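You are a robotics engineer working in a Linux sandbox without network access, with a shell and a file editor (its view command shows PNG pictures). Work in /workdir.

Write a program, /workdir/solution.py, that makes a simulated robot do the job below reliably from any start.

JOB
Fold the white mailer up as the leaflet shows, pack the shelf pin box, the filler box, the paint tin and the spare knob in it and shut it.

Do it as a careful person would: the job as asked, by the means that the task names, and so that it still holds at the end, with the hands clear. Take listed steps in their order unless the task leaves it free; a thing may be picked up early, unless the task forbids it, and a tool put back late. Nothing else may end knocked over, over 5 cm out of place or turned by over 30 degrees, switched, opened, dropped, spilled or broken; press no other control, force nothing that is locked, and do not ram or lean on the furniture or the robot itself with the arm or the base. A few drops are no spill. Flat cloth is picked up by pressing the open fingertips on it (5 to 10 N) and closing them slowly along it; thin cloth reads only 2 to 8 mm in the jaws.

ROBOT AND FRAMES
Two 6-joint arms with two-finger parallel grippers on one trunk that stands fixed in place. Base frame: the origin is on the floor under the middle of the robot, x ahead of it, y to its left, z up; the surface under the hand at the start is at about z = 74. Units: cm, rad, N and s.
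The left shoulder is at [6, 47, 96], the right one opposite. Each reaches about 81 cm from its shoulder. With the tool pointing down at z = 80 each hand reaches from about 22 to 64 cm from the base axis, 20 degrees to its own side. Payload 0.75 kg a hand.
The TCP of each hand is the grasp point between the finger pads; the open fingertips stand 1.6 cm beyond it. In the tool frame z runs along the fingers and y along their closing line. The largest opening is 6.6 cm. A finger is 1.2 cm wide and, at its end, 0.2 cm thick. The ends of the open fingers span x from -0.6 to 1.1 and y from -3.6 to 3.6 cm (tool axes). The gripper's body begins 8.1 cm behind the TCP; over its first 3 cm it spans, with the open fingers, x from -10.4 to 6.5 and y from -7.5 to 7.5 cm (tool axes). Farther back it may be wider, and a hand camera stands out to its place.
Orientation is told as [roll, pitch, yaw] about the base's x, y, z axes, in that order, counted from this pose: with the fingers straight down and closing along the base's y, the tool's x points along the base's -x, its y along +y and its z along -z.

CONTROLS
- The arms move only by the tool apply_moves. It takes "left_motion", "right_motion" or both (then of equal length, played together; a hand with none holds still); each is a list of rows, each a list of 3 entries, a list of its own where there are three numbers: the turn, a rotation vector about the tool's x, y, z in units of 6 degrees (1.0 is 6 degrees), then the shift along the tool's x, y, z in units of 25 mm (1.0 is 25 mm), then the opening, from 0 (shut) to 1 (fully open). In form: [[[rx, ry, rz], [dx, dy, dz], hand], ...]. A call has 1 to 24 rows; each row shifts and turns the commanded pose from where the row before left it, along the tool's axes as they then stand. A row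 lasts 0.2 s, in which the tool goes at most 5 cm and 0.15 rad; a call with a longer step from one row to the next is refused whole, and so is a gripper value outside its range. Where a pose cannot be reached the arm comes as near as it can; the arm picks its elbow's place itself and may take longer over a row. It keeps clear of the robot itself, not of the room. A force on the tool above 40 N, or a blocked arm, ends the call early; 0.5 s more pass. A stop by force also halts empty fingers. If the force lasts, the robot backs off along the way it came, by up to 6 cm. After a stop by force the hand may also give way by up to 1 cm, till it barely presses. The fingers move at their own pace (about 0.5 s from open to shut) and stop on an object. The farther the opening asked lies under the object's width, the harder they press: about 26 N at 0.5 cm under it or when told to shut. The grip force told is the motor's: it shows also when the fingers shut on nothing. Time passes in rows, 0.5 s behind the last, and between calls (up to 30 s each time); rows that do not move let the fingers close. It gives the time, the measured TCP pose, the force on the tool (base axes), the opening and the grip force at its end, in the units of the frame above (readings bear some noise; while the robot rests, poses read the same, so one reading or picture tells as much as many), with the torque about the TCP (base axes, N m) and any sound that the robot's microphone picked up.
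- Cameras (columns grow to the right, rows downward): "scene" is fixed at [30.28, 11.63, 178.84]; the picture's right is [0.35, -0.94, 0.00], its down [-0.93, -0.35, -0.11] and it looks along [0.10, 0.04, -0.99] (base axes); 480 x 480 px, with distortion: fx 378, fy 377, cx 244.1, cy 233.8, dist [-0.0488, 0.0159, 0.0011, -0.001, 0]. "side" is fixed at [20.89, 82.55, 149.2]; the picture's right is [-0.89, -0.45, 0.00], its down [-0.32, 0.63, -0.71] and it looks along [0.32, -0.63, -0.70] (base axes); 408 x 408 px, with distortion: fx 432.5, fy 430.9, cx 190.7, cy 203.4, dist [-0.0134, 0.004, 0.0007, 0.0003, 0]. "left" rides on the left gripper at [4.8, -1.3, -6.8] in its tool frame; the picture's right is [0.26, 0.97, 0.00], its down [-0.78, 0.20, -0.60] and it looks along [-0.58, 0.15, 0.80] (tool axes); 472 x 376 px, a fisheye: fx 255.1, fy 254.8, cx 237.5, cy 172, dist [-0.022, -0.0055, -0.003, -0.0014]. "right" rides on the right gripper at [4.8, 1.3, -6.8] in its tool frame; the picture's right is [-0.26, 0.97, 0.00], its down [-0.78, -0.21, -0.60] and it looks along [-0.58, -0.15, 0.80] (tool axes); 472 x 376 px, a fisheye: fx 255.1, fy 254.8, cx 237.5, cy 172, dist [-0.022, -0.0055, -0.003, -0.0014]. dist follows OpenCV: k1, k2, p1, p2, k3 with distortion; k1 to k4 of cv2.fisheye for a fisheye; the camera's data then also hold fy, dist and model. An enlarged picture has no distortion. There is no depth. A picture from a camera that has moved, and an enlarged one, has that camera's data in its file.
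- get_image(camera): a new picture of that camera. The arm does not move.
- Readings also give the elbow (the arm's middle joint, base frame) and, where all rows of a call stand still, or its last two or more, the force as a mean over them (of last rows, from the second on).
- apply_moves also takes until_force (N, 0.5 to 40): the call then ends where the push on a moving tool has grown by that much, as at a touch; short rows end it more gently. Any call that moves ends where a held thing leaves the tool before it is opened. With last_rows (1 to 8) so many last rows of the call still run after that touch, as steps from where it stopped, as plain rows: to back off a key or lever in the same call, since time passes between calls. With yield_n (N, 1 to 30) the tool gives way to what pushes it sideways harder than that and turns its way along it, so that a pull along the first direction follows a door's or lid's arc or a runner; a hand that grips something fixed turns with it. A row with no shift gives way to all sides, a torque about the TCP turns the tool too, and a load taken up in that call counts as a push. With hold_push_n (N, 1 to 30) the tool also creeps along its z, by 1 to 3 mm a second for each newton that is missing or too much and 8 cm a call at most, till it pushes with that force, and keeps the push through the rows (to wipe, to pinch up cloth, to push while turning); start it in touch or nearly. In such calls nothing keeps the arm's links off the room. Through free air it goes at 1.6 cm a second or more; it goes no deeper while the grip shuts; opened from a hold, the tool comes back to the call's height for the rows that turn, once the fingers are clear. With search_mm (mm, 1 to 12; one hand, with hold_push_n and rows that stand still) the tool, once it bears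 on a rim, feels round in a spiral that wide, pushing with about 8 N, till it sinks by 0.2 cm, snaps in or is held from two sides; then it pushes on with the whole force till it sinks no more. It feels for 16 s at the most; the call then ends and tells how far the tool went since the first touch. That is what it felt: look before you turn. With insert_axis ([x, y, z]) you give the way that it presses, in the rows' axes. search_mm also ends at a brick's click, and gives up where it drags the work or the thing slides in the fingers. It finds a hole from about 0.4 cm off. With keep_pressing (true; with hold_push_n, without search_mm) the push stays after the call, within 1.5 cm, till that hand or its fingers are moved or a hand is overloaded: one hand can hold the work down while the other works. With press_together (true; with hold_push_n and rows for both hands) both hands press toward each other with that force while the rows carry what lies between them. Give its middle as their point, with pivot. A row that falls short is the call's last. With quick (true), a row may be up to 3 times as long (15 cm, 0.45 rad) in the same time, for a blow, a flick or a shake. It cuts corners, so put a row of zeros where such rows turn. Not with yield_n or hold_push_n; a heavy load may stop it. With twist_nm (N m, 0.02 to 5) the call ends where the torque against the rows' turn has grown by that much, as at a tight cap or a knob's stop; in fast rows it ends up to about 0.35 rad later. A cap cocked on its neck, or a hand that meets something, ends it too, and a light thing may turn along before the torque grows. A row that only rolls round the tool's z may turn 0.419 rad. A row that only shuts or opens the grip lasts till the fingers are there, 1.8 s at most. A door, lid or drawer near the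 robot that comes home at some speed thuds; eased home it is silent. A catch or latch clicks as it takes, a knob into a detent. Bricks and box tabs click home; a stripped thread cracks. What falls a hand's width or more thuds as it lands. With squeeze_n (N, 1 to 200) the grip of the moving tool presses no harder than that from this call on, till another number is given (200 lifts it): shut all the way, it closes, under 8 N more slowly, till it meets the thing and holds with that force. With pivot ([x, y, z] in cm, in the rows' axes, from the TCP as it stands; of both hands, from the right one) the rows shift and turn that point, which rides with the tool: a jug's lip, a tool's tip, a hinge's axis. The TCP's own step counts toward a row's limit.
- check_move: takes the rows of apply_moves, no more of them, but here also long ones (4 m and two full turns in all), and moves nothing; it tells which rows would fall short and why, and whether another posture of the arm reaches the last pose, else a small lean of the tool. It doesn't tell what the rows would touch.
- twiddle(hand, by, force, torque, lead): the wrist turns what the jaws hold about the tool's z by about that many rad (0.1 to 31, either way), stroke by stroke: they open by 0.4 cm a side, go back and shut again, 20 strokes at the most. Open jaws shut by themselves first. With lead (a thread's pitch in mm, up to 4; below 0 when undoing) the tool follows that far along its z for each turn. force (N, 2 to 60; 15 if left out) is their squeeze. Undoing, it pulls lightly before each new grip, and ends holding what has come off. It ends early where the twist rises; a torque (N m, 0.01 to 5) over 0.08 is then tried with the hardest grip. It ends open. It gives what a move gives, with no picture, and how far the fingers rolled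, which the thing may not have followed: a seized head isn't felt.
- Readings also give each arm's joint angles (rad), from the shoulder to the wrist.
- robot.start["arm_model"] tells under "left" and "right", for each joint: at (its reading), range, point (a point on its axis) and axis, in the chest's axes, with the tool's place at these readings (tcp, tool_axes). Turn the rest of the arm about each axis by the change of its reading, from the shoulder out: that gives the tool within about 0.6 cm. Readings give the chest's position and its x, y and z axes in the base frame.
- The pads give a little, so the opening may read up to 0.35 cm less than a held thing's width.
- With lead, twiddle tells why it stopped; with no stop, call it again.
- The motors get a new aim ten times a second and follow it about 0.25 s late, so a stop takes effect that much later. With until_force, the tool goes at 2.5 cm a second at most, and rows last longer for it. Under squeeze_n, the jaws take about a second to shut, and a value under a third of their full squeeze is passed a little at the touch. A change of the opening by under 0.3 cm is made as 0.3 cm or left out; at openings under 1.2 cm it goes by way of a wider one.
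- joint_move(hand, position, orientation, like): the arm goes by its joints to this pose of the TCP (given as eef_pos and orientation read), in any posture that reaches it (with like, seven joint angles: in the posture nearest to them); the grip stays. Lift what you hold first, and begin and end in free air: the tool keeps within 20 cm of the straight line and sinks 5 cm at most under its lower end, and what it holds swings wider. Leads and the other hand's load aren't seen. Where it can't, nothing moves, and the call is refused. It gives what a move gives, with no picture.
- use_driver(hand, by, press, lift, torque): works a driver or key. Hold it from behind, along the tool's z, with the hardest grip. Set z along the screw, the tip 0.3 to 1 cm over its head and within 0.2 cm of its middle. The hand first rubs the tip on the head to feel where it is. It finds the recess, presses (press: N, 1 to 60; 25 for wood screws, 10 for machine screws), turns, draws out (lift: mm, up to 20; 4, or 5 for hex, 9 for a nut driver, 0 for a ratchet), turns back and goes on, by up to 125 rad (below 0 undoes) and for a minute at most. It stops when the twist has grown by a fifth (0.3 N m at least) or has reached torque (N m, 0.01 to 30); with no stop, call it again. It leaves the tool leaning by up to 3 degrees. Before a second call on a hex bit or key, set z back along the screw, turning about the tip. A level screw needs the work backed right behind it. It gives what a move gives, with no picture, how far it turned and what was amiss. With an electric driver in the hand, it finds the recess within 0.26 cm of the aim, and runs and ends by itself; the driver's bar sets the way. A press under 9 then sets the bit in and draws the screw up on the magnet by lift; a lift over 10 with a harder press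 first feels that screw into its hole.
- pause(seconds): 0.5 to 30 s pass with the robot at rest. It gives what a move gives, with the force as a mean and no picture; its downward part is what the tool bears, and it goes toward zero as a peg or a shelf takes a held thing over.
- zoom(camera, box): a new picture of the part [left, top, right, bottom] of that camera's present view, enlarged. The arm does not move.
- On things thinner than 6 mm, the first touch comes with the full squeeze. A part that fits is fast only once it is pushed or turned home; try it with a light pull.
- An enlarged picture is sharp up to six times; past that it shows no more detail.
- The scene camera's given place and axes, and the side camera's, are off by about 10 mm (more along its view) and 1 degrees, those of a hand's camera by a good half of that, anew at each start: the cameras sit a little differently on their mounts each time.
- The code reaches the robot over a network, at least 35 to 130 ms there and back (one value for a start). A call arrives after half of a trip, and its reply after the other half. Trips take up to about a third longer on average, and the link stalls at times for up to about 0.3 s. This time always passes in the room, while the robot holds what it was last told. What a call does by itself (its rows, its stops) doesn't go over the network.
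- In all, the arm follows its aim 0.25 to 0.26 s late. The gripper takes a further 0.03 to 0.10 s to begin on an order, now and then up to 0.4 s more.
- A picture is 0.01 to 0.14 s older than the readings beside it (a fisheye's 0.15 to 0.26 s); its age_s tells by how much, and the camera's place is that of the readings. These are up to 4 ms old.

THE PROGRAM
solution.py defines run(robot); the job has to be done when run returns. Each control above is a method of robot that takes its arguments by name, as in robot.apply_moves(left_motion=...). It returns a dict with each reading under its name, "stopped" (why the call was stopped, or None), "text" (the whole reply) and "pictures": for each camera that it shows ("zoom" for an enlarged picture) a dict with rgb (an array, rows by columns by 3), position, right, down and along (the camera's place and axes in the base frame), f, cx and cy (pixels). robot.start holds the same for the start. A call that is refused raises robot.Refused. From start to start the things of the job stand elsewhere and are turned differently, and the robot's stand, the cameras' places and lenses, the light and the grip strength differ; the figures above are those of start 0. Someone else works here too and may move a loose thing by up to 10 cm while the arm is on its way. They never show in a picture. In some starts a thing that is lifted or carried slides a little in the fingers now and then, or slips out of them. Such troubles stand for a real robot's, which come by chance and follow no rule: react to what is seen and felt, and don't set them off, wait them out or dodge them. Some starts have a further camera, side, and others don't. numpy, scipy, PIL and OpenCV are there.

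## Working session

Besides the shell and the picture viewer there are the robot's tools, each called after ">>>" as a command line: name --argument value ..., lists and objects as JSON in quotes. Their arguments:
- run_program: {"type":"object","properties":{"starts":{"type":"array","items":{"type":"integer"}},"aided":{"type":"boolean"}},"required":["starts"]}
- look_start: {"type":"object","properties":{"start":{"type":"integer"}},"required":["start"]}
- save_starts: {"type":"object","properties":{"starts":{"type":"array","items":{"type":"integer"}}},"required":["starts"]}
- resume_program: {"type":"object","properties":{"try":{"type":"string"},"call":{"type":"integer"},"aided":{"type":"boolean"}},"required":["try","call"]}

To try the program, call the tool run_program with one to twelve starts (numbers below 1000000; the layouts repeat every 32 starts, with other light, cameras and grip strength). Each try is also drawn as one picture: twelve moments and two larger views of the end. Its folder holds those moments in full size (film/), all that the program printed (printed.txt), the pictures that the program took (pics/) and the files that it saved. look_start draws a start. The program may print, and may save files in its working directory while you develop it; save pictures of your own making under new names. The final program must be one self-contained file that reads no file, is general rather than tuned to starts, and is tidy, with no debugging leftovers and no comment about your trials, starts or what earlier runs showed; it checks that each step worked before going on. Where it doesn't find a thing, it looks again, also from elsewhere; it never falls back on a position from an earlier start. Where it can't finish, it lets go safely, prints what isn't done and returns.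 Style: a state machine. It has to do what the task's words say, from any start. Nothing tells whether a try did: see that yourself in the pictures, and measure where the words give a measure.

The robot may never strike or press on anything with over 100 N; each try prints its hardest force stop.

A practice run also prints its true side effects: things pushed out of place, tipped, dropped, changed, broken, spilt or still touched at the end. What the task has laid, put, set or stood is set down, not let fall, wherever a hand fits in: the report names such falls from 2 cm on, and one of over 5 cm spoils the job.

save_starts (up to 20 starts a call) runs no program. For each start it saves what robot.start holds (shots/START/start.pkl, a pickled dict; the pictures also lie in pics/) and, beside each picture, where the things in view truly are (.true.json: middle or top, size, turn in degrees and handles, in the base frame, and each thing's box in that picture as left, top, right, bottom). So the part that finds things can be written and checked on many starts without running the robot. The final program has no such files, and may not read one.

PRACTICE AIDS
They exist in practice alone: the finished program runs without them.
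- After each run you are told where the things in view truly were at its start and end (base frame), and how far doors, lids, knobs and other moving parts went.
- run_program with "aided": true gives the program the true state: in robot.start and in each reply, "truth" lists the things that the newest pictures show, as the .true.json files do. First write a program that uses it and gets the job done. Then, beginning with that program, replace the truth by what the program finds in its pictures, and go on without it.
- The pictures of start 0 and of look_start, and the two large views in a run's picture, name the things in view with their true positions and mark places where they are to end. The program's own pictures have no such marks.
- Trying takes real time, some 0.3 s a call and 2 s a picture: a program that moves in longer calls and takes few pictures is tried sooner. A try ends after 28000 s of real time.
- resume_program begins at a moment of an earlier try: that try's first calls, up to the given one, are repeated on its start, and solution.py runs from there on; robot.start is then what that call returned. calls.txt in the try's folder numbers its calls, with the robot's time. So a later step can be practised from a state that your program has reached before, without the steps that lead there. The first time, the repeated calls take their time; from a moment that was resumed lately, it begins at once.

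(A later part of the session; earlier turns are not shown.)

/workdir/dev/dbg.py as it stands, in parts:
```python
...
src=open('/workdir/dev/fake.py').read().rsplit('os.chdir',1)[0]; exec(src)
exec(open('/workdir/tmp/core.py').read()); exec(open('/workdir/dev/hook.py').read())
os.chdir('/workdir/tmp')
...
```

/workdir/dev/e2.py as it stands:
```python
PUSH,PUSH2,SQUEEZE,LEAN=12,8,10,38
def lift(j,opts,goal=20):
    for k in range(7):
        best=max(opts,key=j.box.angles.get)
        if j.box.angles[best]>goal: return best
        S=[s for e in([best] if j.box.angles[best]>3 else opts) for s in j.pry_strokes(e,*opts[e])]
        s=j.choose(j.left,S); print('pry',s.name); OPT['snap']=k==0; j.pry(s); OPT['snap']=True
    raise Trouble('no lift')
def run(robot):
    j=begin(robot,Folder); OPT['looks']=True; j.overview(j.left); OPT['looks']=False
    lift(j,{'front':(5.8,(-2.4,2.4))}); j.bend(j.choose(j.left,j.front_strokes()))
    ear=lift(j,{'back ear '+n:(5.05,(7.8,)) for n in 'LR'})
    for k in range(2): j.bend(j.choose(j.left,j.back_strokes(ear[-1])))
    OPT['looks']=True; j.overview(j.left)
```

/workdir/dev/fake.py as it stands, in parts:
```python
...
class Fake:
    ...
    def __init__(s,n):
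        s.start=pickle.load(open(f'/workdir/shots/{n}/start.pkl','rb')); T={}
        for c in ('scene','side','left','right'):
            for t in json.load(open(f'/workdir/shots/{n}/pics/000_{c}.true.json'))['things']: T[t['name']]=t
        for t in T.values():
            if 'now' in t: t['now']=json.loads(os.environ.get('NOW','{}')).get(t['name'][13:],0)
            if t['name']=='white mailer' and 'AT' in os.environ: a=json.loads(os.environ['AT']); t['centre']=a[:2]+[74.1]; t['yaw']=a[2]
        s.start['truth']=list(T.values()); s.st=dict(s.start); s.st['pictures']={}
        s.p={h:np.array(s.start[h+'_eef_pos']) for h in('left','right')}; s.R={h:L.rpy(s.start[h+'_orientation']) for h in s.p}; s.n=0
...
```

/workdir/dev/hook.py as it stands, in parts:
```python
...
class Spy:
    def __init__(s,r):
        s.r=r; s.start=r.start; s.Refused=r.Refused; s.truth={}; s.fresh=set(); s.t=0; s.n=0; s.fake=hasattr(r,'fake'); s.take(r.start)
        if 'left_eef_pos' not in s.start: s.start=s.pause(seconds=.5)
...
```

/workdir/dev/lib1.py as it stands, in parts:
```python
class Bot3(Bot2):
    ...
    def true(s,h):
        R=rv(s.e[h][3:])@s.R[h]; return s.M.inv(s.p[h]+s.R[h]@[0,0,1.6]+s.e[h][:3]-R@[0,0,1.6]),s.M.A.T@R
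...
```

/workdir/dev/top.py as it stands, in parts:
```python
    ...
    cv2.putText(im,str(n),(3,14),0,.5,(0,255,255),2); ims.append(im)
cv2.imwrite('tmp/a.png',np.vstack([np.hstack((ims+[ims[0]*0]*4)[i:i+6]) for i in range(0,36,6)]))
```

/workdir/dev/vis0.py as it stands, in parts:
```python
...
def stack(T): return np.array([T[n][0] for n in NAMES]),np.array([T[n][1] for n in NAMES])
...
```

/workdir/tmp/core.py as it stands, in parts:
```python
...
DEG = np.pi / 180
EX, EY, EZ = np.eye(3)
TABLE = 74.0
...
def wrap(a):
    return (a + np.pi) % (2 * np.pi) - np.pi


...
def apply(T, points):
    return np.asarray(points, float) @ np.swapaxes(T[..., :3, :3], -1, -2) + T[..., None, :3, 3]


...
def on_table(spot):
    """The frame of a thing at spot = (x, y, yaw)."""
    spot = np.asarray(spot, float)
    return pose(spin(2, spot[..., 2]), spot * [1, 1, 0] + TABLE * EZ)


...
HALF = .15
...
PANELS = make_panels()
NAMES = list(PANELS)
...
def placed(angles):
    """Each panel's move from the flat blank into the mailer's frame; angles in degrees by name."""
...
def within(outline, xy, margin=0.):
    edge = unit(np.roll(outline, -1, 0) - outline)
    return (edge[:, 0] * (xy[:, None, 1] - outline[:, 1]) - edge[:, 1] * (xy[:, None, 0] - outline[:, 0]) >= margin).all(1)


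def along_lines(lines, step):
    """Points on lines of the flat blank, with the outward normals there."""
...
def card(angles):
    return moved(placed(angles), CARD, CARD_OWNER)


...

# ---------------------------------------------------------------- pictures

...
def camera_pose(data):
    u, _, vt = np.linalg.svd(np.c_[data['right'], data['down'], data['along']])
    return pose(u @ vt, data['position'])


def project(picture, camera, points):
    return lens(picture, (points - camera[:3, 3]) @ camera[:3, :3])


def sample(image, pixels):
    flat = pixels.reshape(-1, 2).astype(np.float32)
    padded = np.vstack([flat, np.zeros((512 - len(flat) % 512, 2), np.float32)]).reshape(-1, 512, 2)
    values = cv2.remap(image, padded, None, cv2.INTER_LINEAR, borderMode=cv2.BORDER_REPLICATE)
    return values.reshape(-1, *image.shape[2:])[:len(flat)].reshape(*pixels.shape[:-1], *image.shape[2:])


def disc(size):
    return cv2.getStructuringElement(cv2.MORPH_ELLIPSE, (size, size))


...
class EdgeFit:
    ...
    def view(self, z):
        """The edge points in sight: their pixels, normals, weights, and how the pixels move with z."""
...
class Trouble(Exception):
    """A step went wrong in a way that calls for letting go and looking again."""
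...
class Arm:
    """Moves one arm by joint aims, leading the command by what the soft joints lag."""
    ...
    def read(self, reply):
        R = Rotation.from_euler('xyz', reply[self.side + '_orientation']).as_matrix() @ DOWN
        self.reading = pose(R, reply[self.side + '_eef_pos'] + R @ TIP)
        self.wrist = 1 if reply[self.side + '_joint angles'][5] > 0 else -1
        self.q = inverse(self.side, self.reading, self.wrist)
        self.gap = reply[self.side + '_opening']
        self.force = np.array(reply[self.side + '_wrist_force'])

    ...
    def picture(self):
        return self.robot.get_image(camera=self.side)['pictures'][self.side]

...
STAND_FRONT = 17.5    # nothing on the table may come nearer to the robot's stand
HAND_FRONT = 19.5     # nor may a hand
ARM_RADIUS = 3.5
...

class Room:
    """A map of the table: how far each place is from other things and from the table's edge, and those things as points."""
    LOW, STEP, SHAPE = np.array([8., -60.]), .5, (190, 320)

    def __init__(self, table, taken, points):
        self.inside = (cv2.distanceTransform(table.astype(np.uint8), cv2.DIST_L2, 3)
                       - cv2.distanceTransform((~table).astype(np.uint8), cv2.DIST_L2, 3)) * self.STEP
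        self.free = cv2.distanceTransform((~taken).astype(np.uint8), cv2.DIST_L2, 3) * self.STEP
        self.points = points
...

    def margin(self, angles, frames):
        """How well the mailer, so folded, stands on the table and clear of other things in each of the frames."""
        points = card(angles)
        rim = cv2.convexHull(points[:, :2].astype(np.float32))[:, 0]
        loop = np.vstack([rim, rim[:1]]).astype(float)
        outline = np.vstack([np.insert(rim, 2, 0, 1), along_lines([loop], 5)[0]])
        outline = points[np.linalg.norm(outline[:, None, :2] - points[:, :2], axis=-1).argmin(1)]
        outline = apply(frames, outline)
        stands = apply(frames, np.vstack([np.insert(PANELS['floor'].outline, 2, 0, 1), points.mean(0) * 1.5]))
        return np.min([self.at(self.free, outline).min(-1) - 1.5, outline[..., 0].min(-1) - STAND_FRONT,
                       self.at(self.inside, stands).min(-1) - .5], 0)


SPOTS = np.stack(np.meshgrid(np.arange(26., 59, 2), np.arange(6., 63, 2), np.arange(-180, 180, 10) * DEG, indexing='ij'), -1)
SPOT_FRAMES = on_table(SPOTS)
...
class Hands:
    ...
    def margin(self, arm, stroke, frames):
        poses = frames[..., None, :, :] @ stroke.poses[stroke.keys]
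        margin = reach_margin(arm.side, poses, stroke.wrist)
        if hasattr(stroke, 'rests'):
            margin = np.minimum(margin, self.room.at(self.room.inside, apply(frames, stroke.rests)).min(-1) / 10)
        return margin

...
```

>>> run_program --starts '[29]' --aided true

```text
start 29: the program crashed; ended at 21 s after 16 calls; force stops 0; side effects: none; picture: runs/034_start29/film.png
truly, at the start (base frame, cm): white mailer middle [46.4, 25.6, 74.1], turned -66.0 degrees; shelf pin box middle [46.0, -19.1, 75.4], turned 152.0 degrees; white mailer inside top [46.8, 25.8, 74.3], turned -66.0 degrees; filler box middle [39.9, -14.3, 75.3], turned -125.0 degrees; paint tin middle [51.1, -10.9, 75.5], turned 148.0 degrees; spare knob middle [44.9, -6.6, 75.5], turned 148.0 degrees; white mailer front wall middle [38.9, 22.2, 74.1], turned to 0.0 degrees (shut 90.0, open 0.0); white mailer right front ear middle [43.4, 12.3, 74.1], turned to -0.0 degrees (shut 90.0, open 0.0); white mailer right outer wall middle [51.3, 14.9, 74.1], turned to -0.0 degrees (shut 90.0, open 0.0); white mailer left front ear middle [34.5, 32.1, 74.1], turned to -0.0 degrees (shut 90.0, open 0.0); white mailer right wall top middle [52.6, 11.9, 74.1], turned to 0.0 degrees (shut 90.0, open 0.0); white mailer left outer wall middle [41.6, 36.3, 74.1], turned to -0.0 degrees (shut 90.0, open 0.0); white mailer back wall middle [54.0, 29.0, 74.1], turned to -0.0 degrees (shut 90.0, open 0.0); white mailer right inner wall middle [53.9, 9.0, 74.1], turned to 0.0 degrees (shut 90.0, open 0.0); white mailer right back ear middle [58.3, 19.1, 74.1], turned to 0.0 degrees (shut 90.0, open 0.0); shallow blue tray middle [45.4, -13.0, 74.7], turned 148.0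 degrees
truly, at the end (base frame, cm): white mailer middle [46.8, 25.1, 74.2], turned -65.0 degrees; shelf pin box middle [46.0, -19.1, 75.4], turned 152.0 degrees; white mailer inside top [47.1, 25.3, 74.3], turned -65.0 degrees; filler box middle [39.9, -14.3, 75.3], turned -125.0 degrees; paint tin middle [51.1, -10.9, 75.5], turned 148.0 degrees; spare knob middle [44.9, -6.6, 75.5], turned 148.0 degrees; white mailer front wall middle [39.2, 21.7, 74.2], turned to 0.1 degrees (shut 90.0, open 0.0); white mailer left front ear middle [34.8, 31.6, 74.2], turned to 0.0 degrees (shut 90.0, open 0.0); white mailer left outer wall middle [41.9, 35.8, 74.2], turned to 0.0 degrees (shut 90.0, open 0.0); white mailer back wall middle [54.3, 28.6, 74.2], turned to -0.0 degrees (shut 90.0, open 0.0); white mailer left wall top middle [40.5, 38.7, 74.2], turned to 0.0 degrees (shut 90.0, open 0.0); white mailer right front ear middle [43.9, 11.8, 74.2], turned to 0.0 degrees (shut 90.0, open 0.0); white mailer right outer wall middle [51.7, 14.4, 74.2], turned to 0.1 degrees (shut 90.0, open 0.0); white mailer left back ear middle [49.7, 38.4, 74.2], turned to 0.0 degrees (shut 90.0, open 0.0); white mailer left inner wall middle [39.2, 41.6, 74.2], turned to 0.0 degrees (shut 90.0, open 0.0); white mailer right wall top middle [53.0, 11.5, 74.2], turned to 0.0 degrees (shut 90.0, open 0.0)
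truly, parts that move: white mailer front wall turns from 90 (shut) to 0 (open) degrees: 0 at the start, 0 to 0.1 on the way, 0.1 at the end; white mailer right front ear turns from 90 (shut) to 0 (open) degrees: -0 at the start, -0 to -0 on the way, 0 at the end; white mailer right outer wall turns from 90 (shut) to 0 (open) degrees: -0 at the start, -0 to 0.1 on the way, 0.1 at the end; white mailer left front ear turns from 90 (shut) to 0 (open) degrees: -0 at the start, -0 to -0 on the way, 0 at the end; white mailer right wall top turns from 90 (shut) to 0 (open) degrees: 0 at the start, 0 to 0 on the way, 0 at the end; white mailer left outer wall turns from 90 (shut) to 0 (open) degrees: -0 at the start, -0 to -0 on the way, 0 at the end; white mailer back wall turns from 90 (shut) to 0 (open) degrees: -0 at the start, -0 to -0 on the way, -0 at the end; white mailer right inner wall turns from 90 (shut) to 0 (open) degrees: 0 at the start, 0 to 0 on the way, 0 at the end
begin TRUE [46.4, 25.6, 74.1] -66 
pry front
    miss out 0.27 along 0.60 z 0.17 tilt 0.3 F [-6.  6. 26.]
    miss out 0.09 along -0.18 z 0.17 tilt 0.1 F [-8.  5. 30.]
Traceback (most recent call last):
  File "solution.py", line 1313, in run
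    lift(j,{'front':(5.8,(-2.4,2.4))}); j.bend(j.choose(j.left,j.front_strokes()))
    ~~~~^^^^^^^^^^^^^^^^^^^^^^^^^^^^^^
  File "solution.py", line 1307, in lift
    if j.box.angles[best]>goal: return best
       ^^^^^^^^^^^^^^^^^^^^^^^
TypeError: '>' not supported between instances of 'function' and 'int'
```

```bash
cd /workdir && sed -i "s/s.fake=hasattr(r,'fake')/s.fake=getattr(r,'fake',0) is True/" dev/hook.py && cat tmp/core.py dev/hook.py dev/e2.py > solution.py
```

```text
(no output)
```

>>> run_program --starts '[29]' --aided true

```text
start 29: the program crashed; ended at 35 s after 35 calls; force stops 1, the hardest at 43 N; side effects: spares is still touched; picture: runs/035_start29/film.png
truly, at the start (base frame, cm): white mailer middle [46.4, 25.6, 74.1], turned -66.0 degrees; shelf pin box middle [46.0, -19.1, 75.4], turned 152.0 degrees; white mailer inside top [46.8, 25.8, 74.3], turned -66.0 degrees; filler box middle [39.9, -14.3, 75.3], turned -125.0 degrees; paint tin middle [51.1, -10.9, 75.5], turned 148.0 degrees; spare knob middle [44.9, -6.6, 75.5], turned 148.0 degrees; white mailer front wall middle [38.9, 22.2, 74.1], turned to 0.0 degrees (shut 90.0, open 0.0); white mailer right front ear middle [43.4, 12.3, 74.1], turned to -0.0 degrees (shut 90.0, open 0.0); white mailer right outer wall middle [51.3, 14.9, 74.1], turned to -0.0 degrees (shut 90.0, open 0.0); white mailer left front ear middle [34.5, 32.1, 74.1], turned to -0.0 degrees (shut 90.0, open 0.0); white mailer right wall top middle [52.6, 11.9, 74.1], turned to 0.0 degrees (shut 90.0, open 0.0); white mailer left outer wall middle [41.6, 36.3, 74.1], turned to -0.0 degrees (shut 90.0, open 0.0); white mailer back wall middle [54.0, 29.0, 74.1], turned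 to -0.0 degrees (shut 90.0, open 0.0); white mailer right inner wall middle [53.9, 9.0, 74.1], turned to 0.0 degrees (shut 90.0, open 0.0); white mailer right back ear middle [58.3, 19.1, 74.1], turned to 0.0 degrees (shut 90.0, open 0.0); shallow blue tray middle [45.4, -13.0, 74.7], turned 148.0 degrees
truly, at the end (base frame, cm): white mailer middle [46.8, 25.5, 74.2], turned -66.0 degrees; shelf pin box middle [46.0, -19.1, 75.4], turned 152.0 degrees; white mailer inside top [47.2, 25.7, 74.3], turned -66.0 degrees; filler box middle [39.9, -14.3, 75.3], turned -125.0 degrees; paint tin middle [51.1, -10.9, 75.5], turned 148.0 degrees; spare knob middle [44.9, -6.6, 75.5], turned 148.0 degrees; white mailer front wall middle [39.3, 22.1, 74.2], turned to 0.0 degrees (shut 90.0, open 0.0); white mailer left front ear middle [34.9, 32.1, 74.2], turned to 0.1 degrees (shut 90.0, open 0.0); white mailer left outer wall middle [42.0, 36.2, 74.2], turned to 0.0 degrees (shut 90.0, open 0.0); white mailer right front ear middle [43.8, 12.3, 74.2], turned to 0.4 degrees (shut 90.0, open 0.0); white mailer left wall top middle [40.6, 39.2, 74.2], turned to 0.0 degrees (shut 90.0, open 0.0); white mailer right outer wall middle [51.6, 14.8, 74.2], turned to 0.1 degrees (shut 90.0, open 0.0); white mailer back wall middle [54.4, 29.0, 74.2], turned to -0.0 degrees (shut 90.0, open 0.0); white mailer left inner wall middle [39.3, 42.1, 74.2], turned to 0.0 degrees (shut 90.0, open 0.0); white mailer left back ear middle [49.8, 38.8, 74.2], turned to 0.0 degrees (shut 90.0, open 0.0); white mailer right wall top middle [53.0, 11.9, 74.2], turned to 0.0 degrees (shut 90.0, open 0.0)
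truly, parts that move: white mailer front wall turns from 90 (shut) to 0 (open) degrees: 0 at the start, 0 to 0 on the way, 0 at the end; white mailer right front ear turns from 90 (shut) to 0 (open) degrees: -0 at the start, -0 to 0.4 on the way, 0.4 at the end; white mailer right outer wall turns from 90 (shut) to 0 (open) degrees: -0 at the start, -0 to 0.2 on the way, 0.1 at the end; white mailer left front ear turns from 90 (shut) to 0 (open) degrees: -0 at the start, -0 to 0.1 on the way, 0.1 at the end; white mailer right wall top turns from 90 (shut) to 0 (open) degrees: 0 at the start, 0 to 0 on the way, 0 at the end; white mailer left outer wall turns from 90 (shut) to 0 (open) degrees: -0 at the start, -0 to -0 on the way, 0 at the end; white mailer back wall turns from 90 (shut) to 0 (open) degrees: -0 at the start, -0.1 to -0 on the way, -0 at the end; white mailer right inner wall turns from 90 (shut) to 0 (open) degrees: 0 at the start, 0 to 0 on the way, 0 at the end
begin TRUE [46.4, 25.6, 74.1] -66 
  look8  0.90/254 est [46.1 24.9] -65  TRUE [46.4, 25.6, 74.1] -66 
pry front
  look10  0.94/148 est [46.1 25. ] -65  TRUE [46.4, 25.6, 74.1] -66 
  look13  0.93/144 est [46.1 24.9] -65  TRUE [46.4, 25.6, 74.2] -66 
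    miss out 0.33 along 0.71 z 0.08 tilt 0.6 F [-7.  4. 24.]
  look16  0.95/131 est [46.1 24.9] -65  TRUE [46.5, 25.6, 74.2] -66 
    miss out 0.15 along -0.43 z 0.08 tilt 0.2 F [-4.  5. 25.]
  shut@18 tip [-1.96 -8.94  0.21] gap 5.19 F [-7.  3. 27.] TRUE [46.4, 25.5, 74.2] -66 
  lifted@21 tip [-2.05 -7.31  1.07] gap 2.50 F [-4. -1. 12.] TRUE [46.2, 25.6, 74.2] -66 
  look23  0.92/140 est [46.5 24.6] -66  TRUE [46.8, 25.6, 74.2] -66 
pry front
  look25  0.92/145 est [46.5 24.8] -66  TRUE [46.8, 25.6, 74.2] -66 
  look28  0.93/146 est [46.5 24.7] -66  TRUE [46.8, 25.6, 74.2] -66 
    miss out 0.13 along 0.74 z 0.07 tilt 0.5 F [-6.  3. 26.]
  look31  0.94/127 est [46.5 24.8] -66  TRUE [46.8, 25.6, 74.2] -66 
    miss out 0.09 along -0.53 z 0.09 tilt 0.2 F [-3.  3. 25.]
  look34  0.92/142 est [46.5 24.8] -66  TRUE [46.8, 25.6, 74.2] -66 
    miss out 0.10 along 0.59 z 0.07 tilt 0.4 F [-6.  5. 31.]
Traceback (most recent call last):
  File "solution.py", line 1313, in run
    lift(j,{'front':(5.8,(-2.4,2.4))}); j.bend(j.choose(j.left,j.front_strokes()))
    ~~~~^^^^^^^^^^^^^^^^^^^^^^^^^^^^^^
  File "solution.py", line 1309, in lift
    s=j.choose(j.left,S); print('pry',s.name); OPT['snap']=k==0; j.pry(s); OPT['snap']=True
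                                                                 ~~~~~^^^
  File "solution.py", line 1146, in pry
    arm.jaws(2.6, SQUEEZE, 5)
    ~~~~~~~~^^^^^^^^^^^^^^^^^
  File "solution.py", line 660, in jaws
    self.follow([self.aim] * rows, gap, squeeze_n=squeeze)
    ~~~~~~~~~~~^^^^^^^^^^^^^^^^^^^^^^^^^^^^^^^^^^^^^^^^^^^
  File "solution.py", line 649, in follow
    raise Trouble(reply['stopped'])
<run_path>.Trouble: stopped in row 3 (left hand): the force on the tool passed its limit at 43 N (the readings are from after the stop); the commanded pose is now the measured one
```

```bash
cd /workdir && grep -h -E "land|shut|lifted|rest" runs/027_start29/printed.txt | cut -c1-150 | head -40; grep -h -E "land|shut|lifted|rest" runs/026_start29/printed.txt | cut -c1-150 | head -30
```

```text
   land out 0.30 along 0.38 zA 0.34 zB 0.07 F 23
   land out 0.09 along -0.04 zA 0.33 zB 0.06 F 24
   shut A -1.23 zB 0.04 op 6.08
lifted A -0.95 op 3.44 F 9 | M [46.7, 25.3, 74.1] -66.0 tilt 0 F=4
rest | M [47.0, 25.3, 74.2] -66.0 tilt 0 F=4
   land out 0.25 along 0.40 zA 0.34 zB 0.06 F 28
   land out -0.29 along -0.45 zA 0.65 zB 0.48 F 26
   land out -0.13 along 0.06 zA 0.68 zB 0.51 F 28
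   shut A 2.04 zB 0.51 op 2.81
lifted A 2.01 op 2.15 F 25 | M [47.2, 25.3, 74.2] -66.0 tilt 1
rest | M [48.4, 25.3, 74.2] -65.0 tilt 0 F=3
   land out 0.42 along 0.47 zA 0.34 zB 0.09 F 24
   land out -0.09 along -0.21 zA 0.68 zB 0.51 F 24
   land out 0.18 along 0.46 zA 0.35 zB 0.09 F 24
   land out -0.21 along -0.23 zA 0.63 zB 0.46 F 24
   shut A 1.86 zB 0.49 op 2.77
lifted A 1.72 op 2.28 F 18 | M [49.1, 25.2, 74.2] -65.0 tilt 1 B=-1 F=1
rest | M [50.0, 25.4, 74.2] -64.0 tilt 0 F=3
   land out 0.44 along 0.50 zA 0.34 zB 0.10 F 24
   land out 0.01 along -0.24 zA 0.56 zB 0.43 F 25
   land out 0.05 along 0.25 zA 0.32 zB 0.06 F 25
   land out -0.11 along -0.10 zA 0.57 zB 0.40 F 25
   shut A 2.01 zB 0.49 op 2.84
lifted A 1.96 op 2.33 F 20 | M [51.1, 25.2, 74.2] -63.0 tilt 1 B=-1 F=1
rest | M [52.1, 25.3, 74.2] -62.0 tilt 0 F=3
   land out 0.32 along 0.47 zA 0.36 zB 0.11 F 24
   land out -0.03 along -0.27 zA 0.62 zB 0.44 F 24
   land out 0.23 along 0.37 zA 0.33 zB 0.06 F 25
   land out 0.09 along -0.08 zA 0.22 zB -0.08 F 22
   shut A -1.17 zB -0.06 op 6.01
lifted A -0.65 op 4.56 F 14 | M [53.1, 25.4, 74.1] -60.0 tilt 0 F=38
rest | M [53.4, 25.6, 74.2] -60.0 tilt 0 F=15
   land out 0.27 along 0.31 zA 0.34 zB 0.10 F 21
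   land out 0.22 along 0.30 zA 0.34 zB 0.13 F 20
   shut A -1.20 zB 0.09 op 5.96
lifted A -0.55 op 4.61 F 14 | M [54.2, 25.9, 74.1] -59.0 tilt 0 F=49
rest | M [54.5, 26.0, 74.2] -59.0 tilt 0 F=20
   land out 0.23 along 0.33 zA 0.35 zB 0.10 F 24
   land out 0.13 along 0.11 zA 0.32 zB 0.09 F 24
   shut A -1.48 zB 0.08 op 6.46
  t shut B on wall -0.04 -0.07 A [-0.16  0.35] F out 5 up 27 g 7.8 op 5.93 wall 0.0
  t shut B on wall -0.03 -0.08 A [-0.41  0.34] F out 3 up 34 g 7.9 op 6.19 wall 0.1
  t shut B on wall -0.07 -0.09 A [-0.5   0.33] F out 6 up 25 g 7.8 op 6.12 wall -0.4
  t shut B on wall 0.76 -0.05 A [-0.71  0.38] F out 5 up 23 g 5.0 op 6.53 wall 0.0
```

View /workdir/runs/035_start29/m.png

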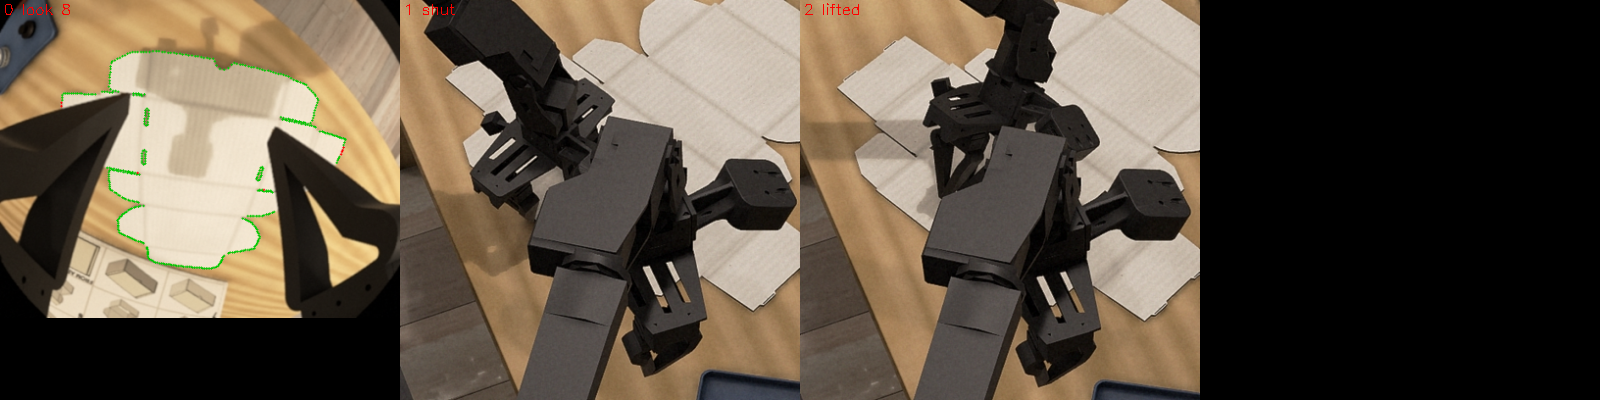

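```bash
cd /workdir
python - <<'EOF'
s=open('src/50_plan.py').read()
a=s.index('class Room:'); b=s.index('    def margin(self, angles, frames):'); c=s.index('SPOTS = np.stack')
open('src/50_plan.py','w').write(s[:a]+s[c:])
EOF
cat > src/45_room.py <<'EOF'


# ---------------------------------------------------------------- the table, seen by the fixed camera

CELL = .5
GRID = np.stack(np.meshgrid(np.arange(10, 95, CELL), np.arange(-50, 90, CELL), [TABLE], indexing='ij'), -1)[:, :, 0]
STAND_FRONT = 17.5    # nothing on the table may come nearer to the robot's stand


def cells(points):
    return (points[..., :2] - GRID[0, 0, :2]) / CELL


def opened(mask, size):
    return cv2.morphologyEx(mask.astype(np.uint8), cv2.MORPH_OPEN, disc(size)) > 0


def grown(mask, size):
    return cv2.dilate(mask.astype(np.uint8), disc(size)) > 0


class TopView:
    """A fixed camera's picture laid on the table's plane and sorted into wood, white card, blue tray and dark robot."""

    def __init__(self, picture):
        self.eye = np.array(picture['position'])
        pixels = project(picture, camera_pose(picture), GRID)
        self.seen = ((pixels > 0) & (pixels < np.array(picture['rgb'].shape[1::-1]) - 1)).all(-1)
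        self.rgb = sample(cv2.GaussianBlur(picture['rgb'].astype(np.float32), (0, 0), .7), pixels) + 4
        warmth, bright = np.log(self.rgb[..., 0] / self.rgb[..., 2]), self.rgb.mean(-1)
        middle = self.seen & (abs(GRID[..., 0] - 50) < 15) & (abs(GRID[..., 1] - 15) < 50)
        lit = middle & (bright > .6 * np.percentile(bright[middle], 80))
        pale, warm = np.percentile(warmth[lit], [5, 75])
        level = np.median(bright[lit & (warmth > (pale + warm) / 2)])
        self.wood = self.seen & (warmth > .5 * pale + .5 * warm) & (bright > .3 * level)
        self.blue = self.seen & (warmth < pale - .25)
        self.white = self.seen & ~self.wood & ~self.blue & (bright > .68 * level)
        self.dark = self.seen & ~self.wood & ~self.blue & ~self.white

    def shadow(self, angles, spot):
        """The cells that the mailer covers in this view."""
        mask = np.zeros(GRID.shape[:2], np.uint8)
        for move, panel in zip(on_table(spot) @ placed(angles), PANELS.values()):
            points = apply(move, np.insert(panel.outline, 2, 2 * HALF, 1))
            points = self.eye + (points - self.eye) * (self.eye[2] - TABLE) / (self.eye[2] - points[:, 2:])
            cv2.fillPoly(mask, [(cells(points)[:, ::-1] * 8).round().astype(np.int32)], 1, shift=3)
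        return mask > 0

    def find_mailer(self, angles, near, radius, yaws):
        """The spot within the radius where the mailer's silhouette fits best, and how well it fits (up to 1)."""
        evidence = (self.white * 1. - self.wood - self.blue).astype(np.float32)
        allowed = np.linalg.norm(GRID[..., :2] - near[:2], axis=-1) < radius
        i, j = cells(np.asarray(near)).round().astype(int)
        best = (-1, None)
        for yaw in yaws:
            inside = self.shadow(angles, [*GRID[i, j, :2], yaw])
            border = grown(inside, 11) & ~inside
            kernel = (inside / inside.sum() - border / border.sum()).astype(np.float32) / 2
            score = cv2.filter2D(evidence, -1, kernel, anchor=(int(j), int(i)), borderType=cv2.BORDER_CONSTANT) * allowed
            at = np.unravel_index(score.argmax(), score.shape)
            best = max(best, (score[at], (*GRID[at][:2], yaw)), key=lambda pair: pair[0])
        return np.array(best[1]), best[0]


class Room:
    """Where the table begins and what else stands on it."""

    def __init__(self, view, spot, angles):
        mailer = grown(view.shadow(angles, spot), 9)
        known = view.seen & ~mailer & (abs(GRID[..., 1] - 20) < 45)
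        wooden = (view.wood & known).sum(1) > .35 * known.sum(1)
        self.front = GRID[np.convolve(wooden, np.ones(8), 'valid').argmax(), 0, 0]
        _, labels, sizes, _ = cv2.connectedComponentsWithStats(opened(view.blue, 3).astype(np.uint8))
        if len(sizes) < 2:
            raise Trouble('the tray is not in sight')
        corners = cv2.boxPoints(cv2.minAreaRect(GRID[labels == 1 + sizes[1:, -1].argmax(), :2].astype(np.float32)))
        self.tray = cv2.convexHull(corners)[:, 0].astype(float)
        low = within(self.tray, GRID[..., :2].reshape(-1, 2), -.5).reshape(GRID.shape[:2])
        tall = opened(view.white & ~mailer & ~grown(low, 5) & (GRID[..., 0] > self.front + 3), 3)
        tall = opened(cv2.morphologyEx(tall.astype(np.uint8), cv2.MORPH_CLOSE, disc(9)), 9)
        self.free = cv2.distanceTransform((~(low | tall)).astype(np.uint8), cv2.DIST_L2, 3) * CELL
        rim = np.unique((GRID[tall & grown(~tall, 3)] / 3).round(), axis=0) * [3, 3, 0]
        self.tall = np.vstack([rim + (TABLE + z) * EZ for z in range(0, 30, 4)])
        self.points = np.vstack([self.tall, GRID[::4, ::4][low[::4, ::4]] + 2.6 * EZ])

    def margin(self, angles, frames):
        """How well the mailer, so folded, stands on the table and clear of other things in each of the frames."""
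        points = card(angles)
        rim = cv2.convexHull(points[:, :2].astype(np.float32))[:, 0].astype(float)
        outline = np.vstack([rim, along_lines([np.vstack([rim, rim[:1]])], 5)[0][:, :2]])
        outline = apply(frames, points[np.linalg.norm(outline[:, None] - points[:, :2], axis=-1).argmin(1)])
        stands = apply(frames, np.vstack([np.insert(PANELS['floor'].outline, 2, 0, 1), points.mean(0) * 1.5]))
        at = np.clip(cells(outline).round().astype(int), 0, np.array(self.free.shape) - 1)
        return np.min([self.free[at[..., 0], at[..., 1]].min(-1) - 1.5, outline[..., 0].min(-1) - STAND_FRONT,
                       stands[..., 0].min(-1) - self.front - .5], 0)
EOF
sed -i '/^STAND_FRONT = 17.5/d; s/^HAND_FRONT = 19.5     # nor may a hand/HAND_FRONT = 19.5    # no hand may come nearer to the robot'"'"'s stand/' src/50_plan.py
sed -i 's/self.room.at(self.room.inside, apply(frames, stroke.rests)).min(-1) \/ 10/(apply(frames, stroke.rests)[..., 0].min(-1) - self.room.front - 1) \/ 10/' src/60_hands.py
cat > dev/t9.py <<'EOF'
import pickle,json,time
exec(open('/workdir/tmp/core.py').read())
ims=[]; flat=dict.fromkeys(NAMES[1:],0.)
for n in range(32):
    s=pickle.load(open(f'shots/{n}/start.pkl','rb')); t0=time.time(); v=TopView(s['pictures']['scene'])
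    T={t['name']:t for c in('scene','side','left','right') for t in json.load(open(f'shots/{n}/pics/000_{c}.true.json'))['things']}
    spot,sc=v.find_mailer(flat,np.array([46,28.]),32,np.arange(-180,180,5)*DEG); m=T['white mailer']
    try: r=Room(v,spot,flat)
    except Trouble as e: print(n,e); continue
    print('%d:%.2f d%.1f %.0f f%.0f'%(n,sc,np.linalg.norm(spot[:2]-m['centre'][:2]),wrap(spot[2]-m['yaw']*DEG)/DEG,r.front),end=' | ')
    im=np.zeros(GRID.shape,np.uint8); im[v.wood]=(60,140,200); im[v.white]=255; im[v.blue]=(255,80,0); im[v.dark]=50
    im[(r.free>0)&(r.free<1)]=(0,0,255); sh=v.shadow(flat,spot); im[grown(sh,3)&~sh]=(0,200,0); im[int((r.front-10)/CELL)]=(255,0,255)
    im=im[::-1,::-1].copy(); cv2.putText(im,str(n),(3,14),0,.5,(0,255,255),2); ims.append(im)
print(time.time()-t0)
cv2.imwrite('tmp/a.png',np.vstack([np.hstack((ims+[ims[0]*0]*6)[i:i+6]) for i in range(0,36,6)]))
EOF
cat src/[1-8]*.py > tmp/core.py; python dev/t9.py
```

```text
0:0.71 d1.4 -1 f28 | 1:0.83 d1.7 0 f18 | 2:0.73 d5.6 -2 f24 | 3:0.82 d1.4 -1 f23 | 4:0.87 d1.8 0 f29 | 5:0.79 d0.8 2 f22 | 6:0.90 d1.7 -1 f28 | 7:0.62 d1.6 -1 f22 | 8:0.87 d0.5 -1 f32 | 9:0.80 d2.1 2 f34 | 10:0.83 d1.4 1 f32 | 11:0.75 d1.5 1 f22 | 12:0.72 d2.5 1 f21 | 13:0.82 d3.1 3 f23 | 14:0.84 d3.2 0 f30 | 15:0.69 d3.3 1 f20 | 16:0.71 d3.0 0 f30 | 17:0.48 d3.0 -1 f20 | 18:0.73 d2.8 2 f26 | 19:0.70 d3.1 3 f18 | 20:0.74 d6.2 1 f30 | 21:0.72 d1.8 -1 f26 | 22:0.72 d2.7 -3 f26 | 23:0.76 d0.9 -4 f20 | 24:0.89 d0.5 2 f28 | 25:0.83 d0.2 0 f32 | 26:0.71 d0.8 -2 f22 | 27:0.67 d2.7 1 f24 | 28:0.80 d0.7 0 f22 | 29:0.74 d1.1 1 f28 | 30:0.76 d3.3 -1 f30 | 31:0.76 d3.0 -2 f30 | 0.4096667766571045
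```

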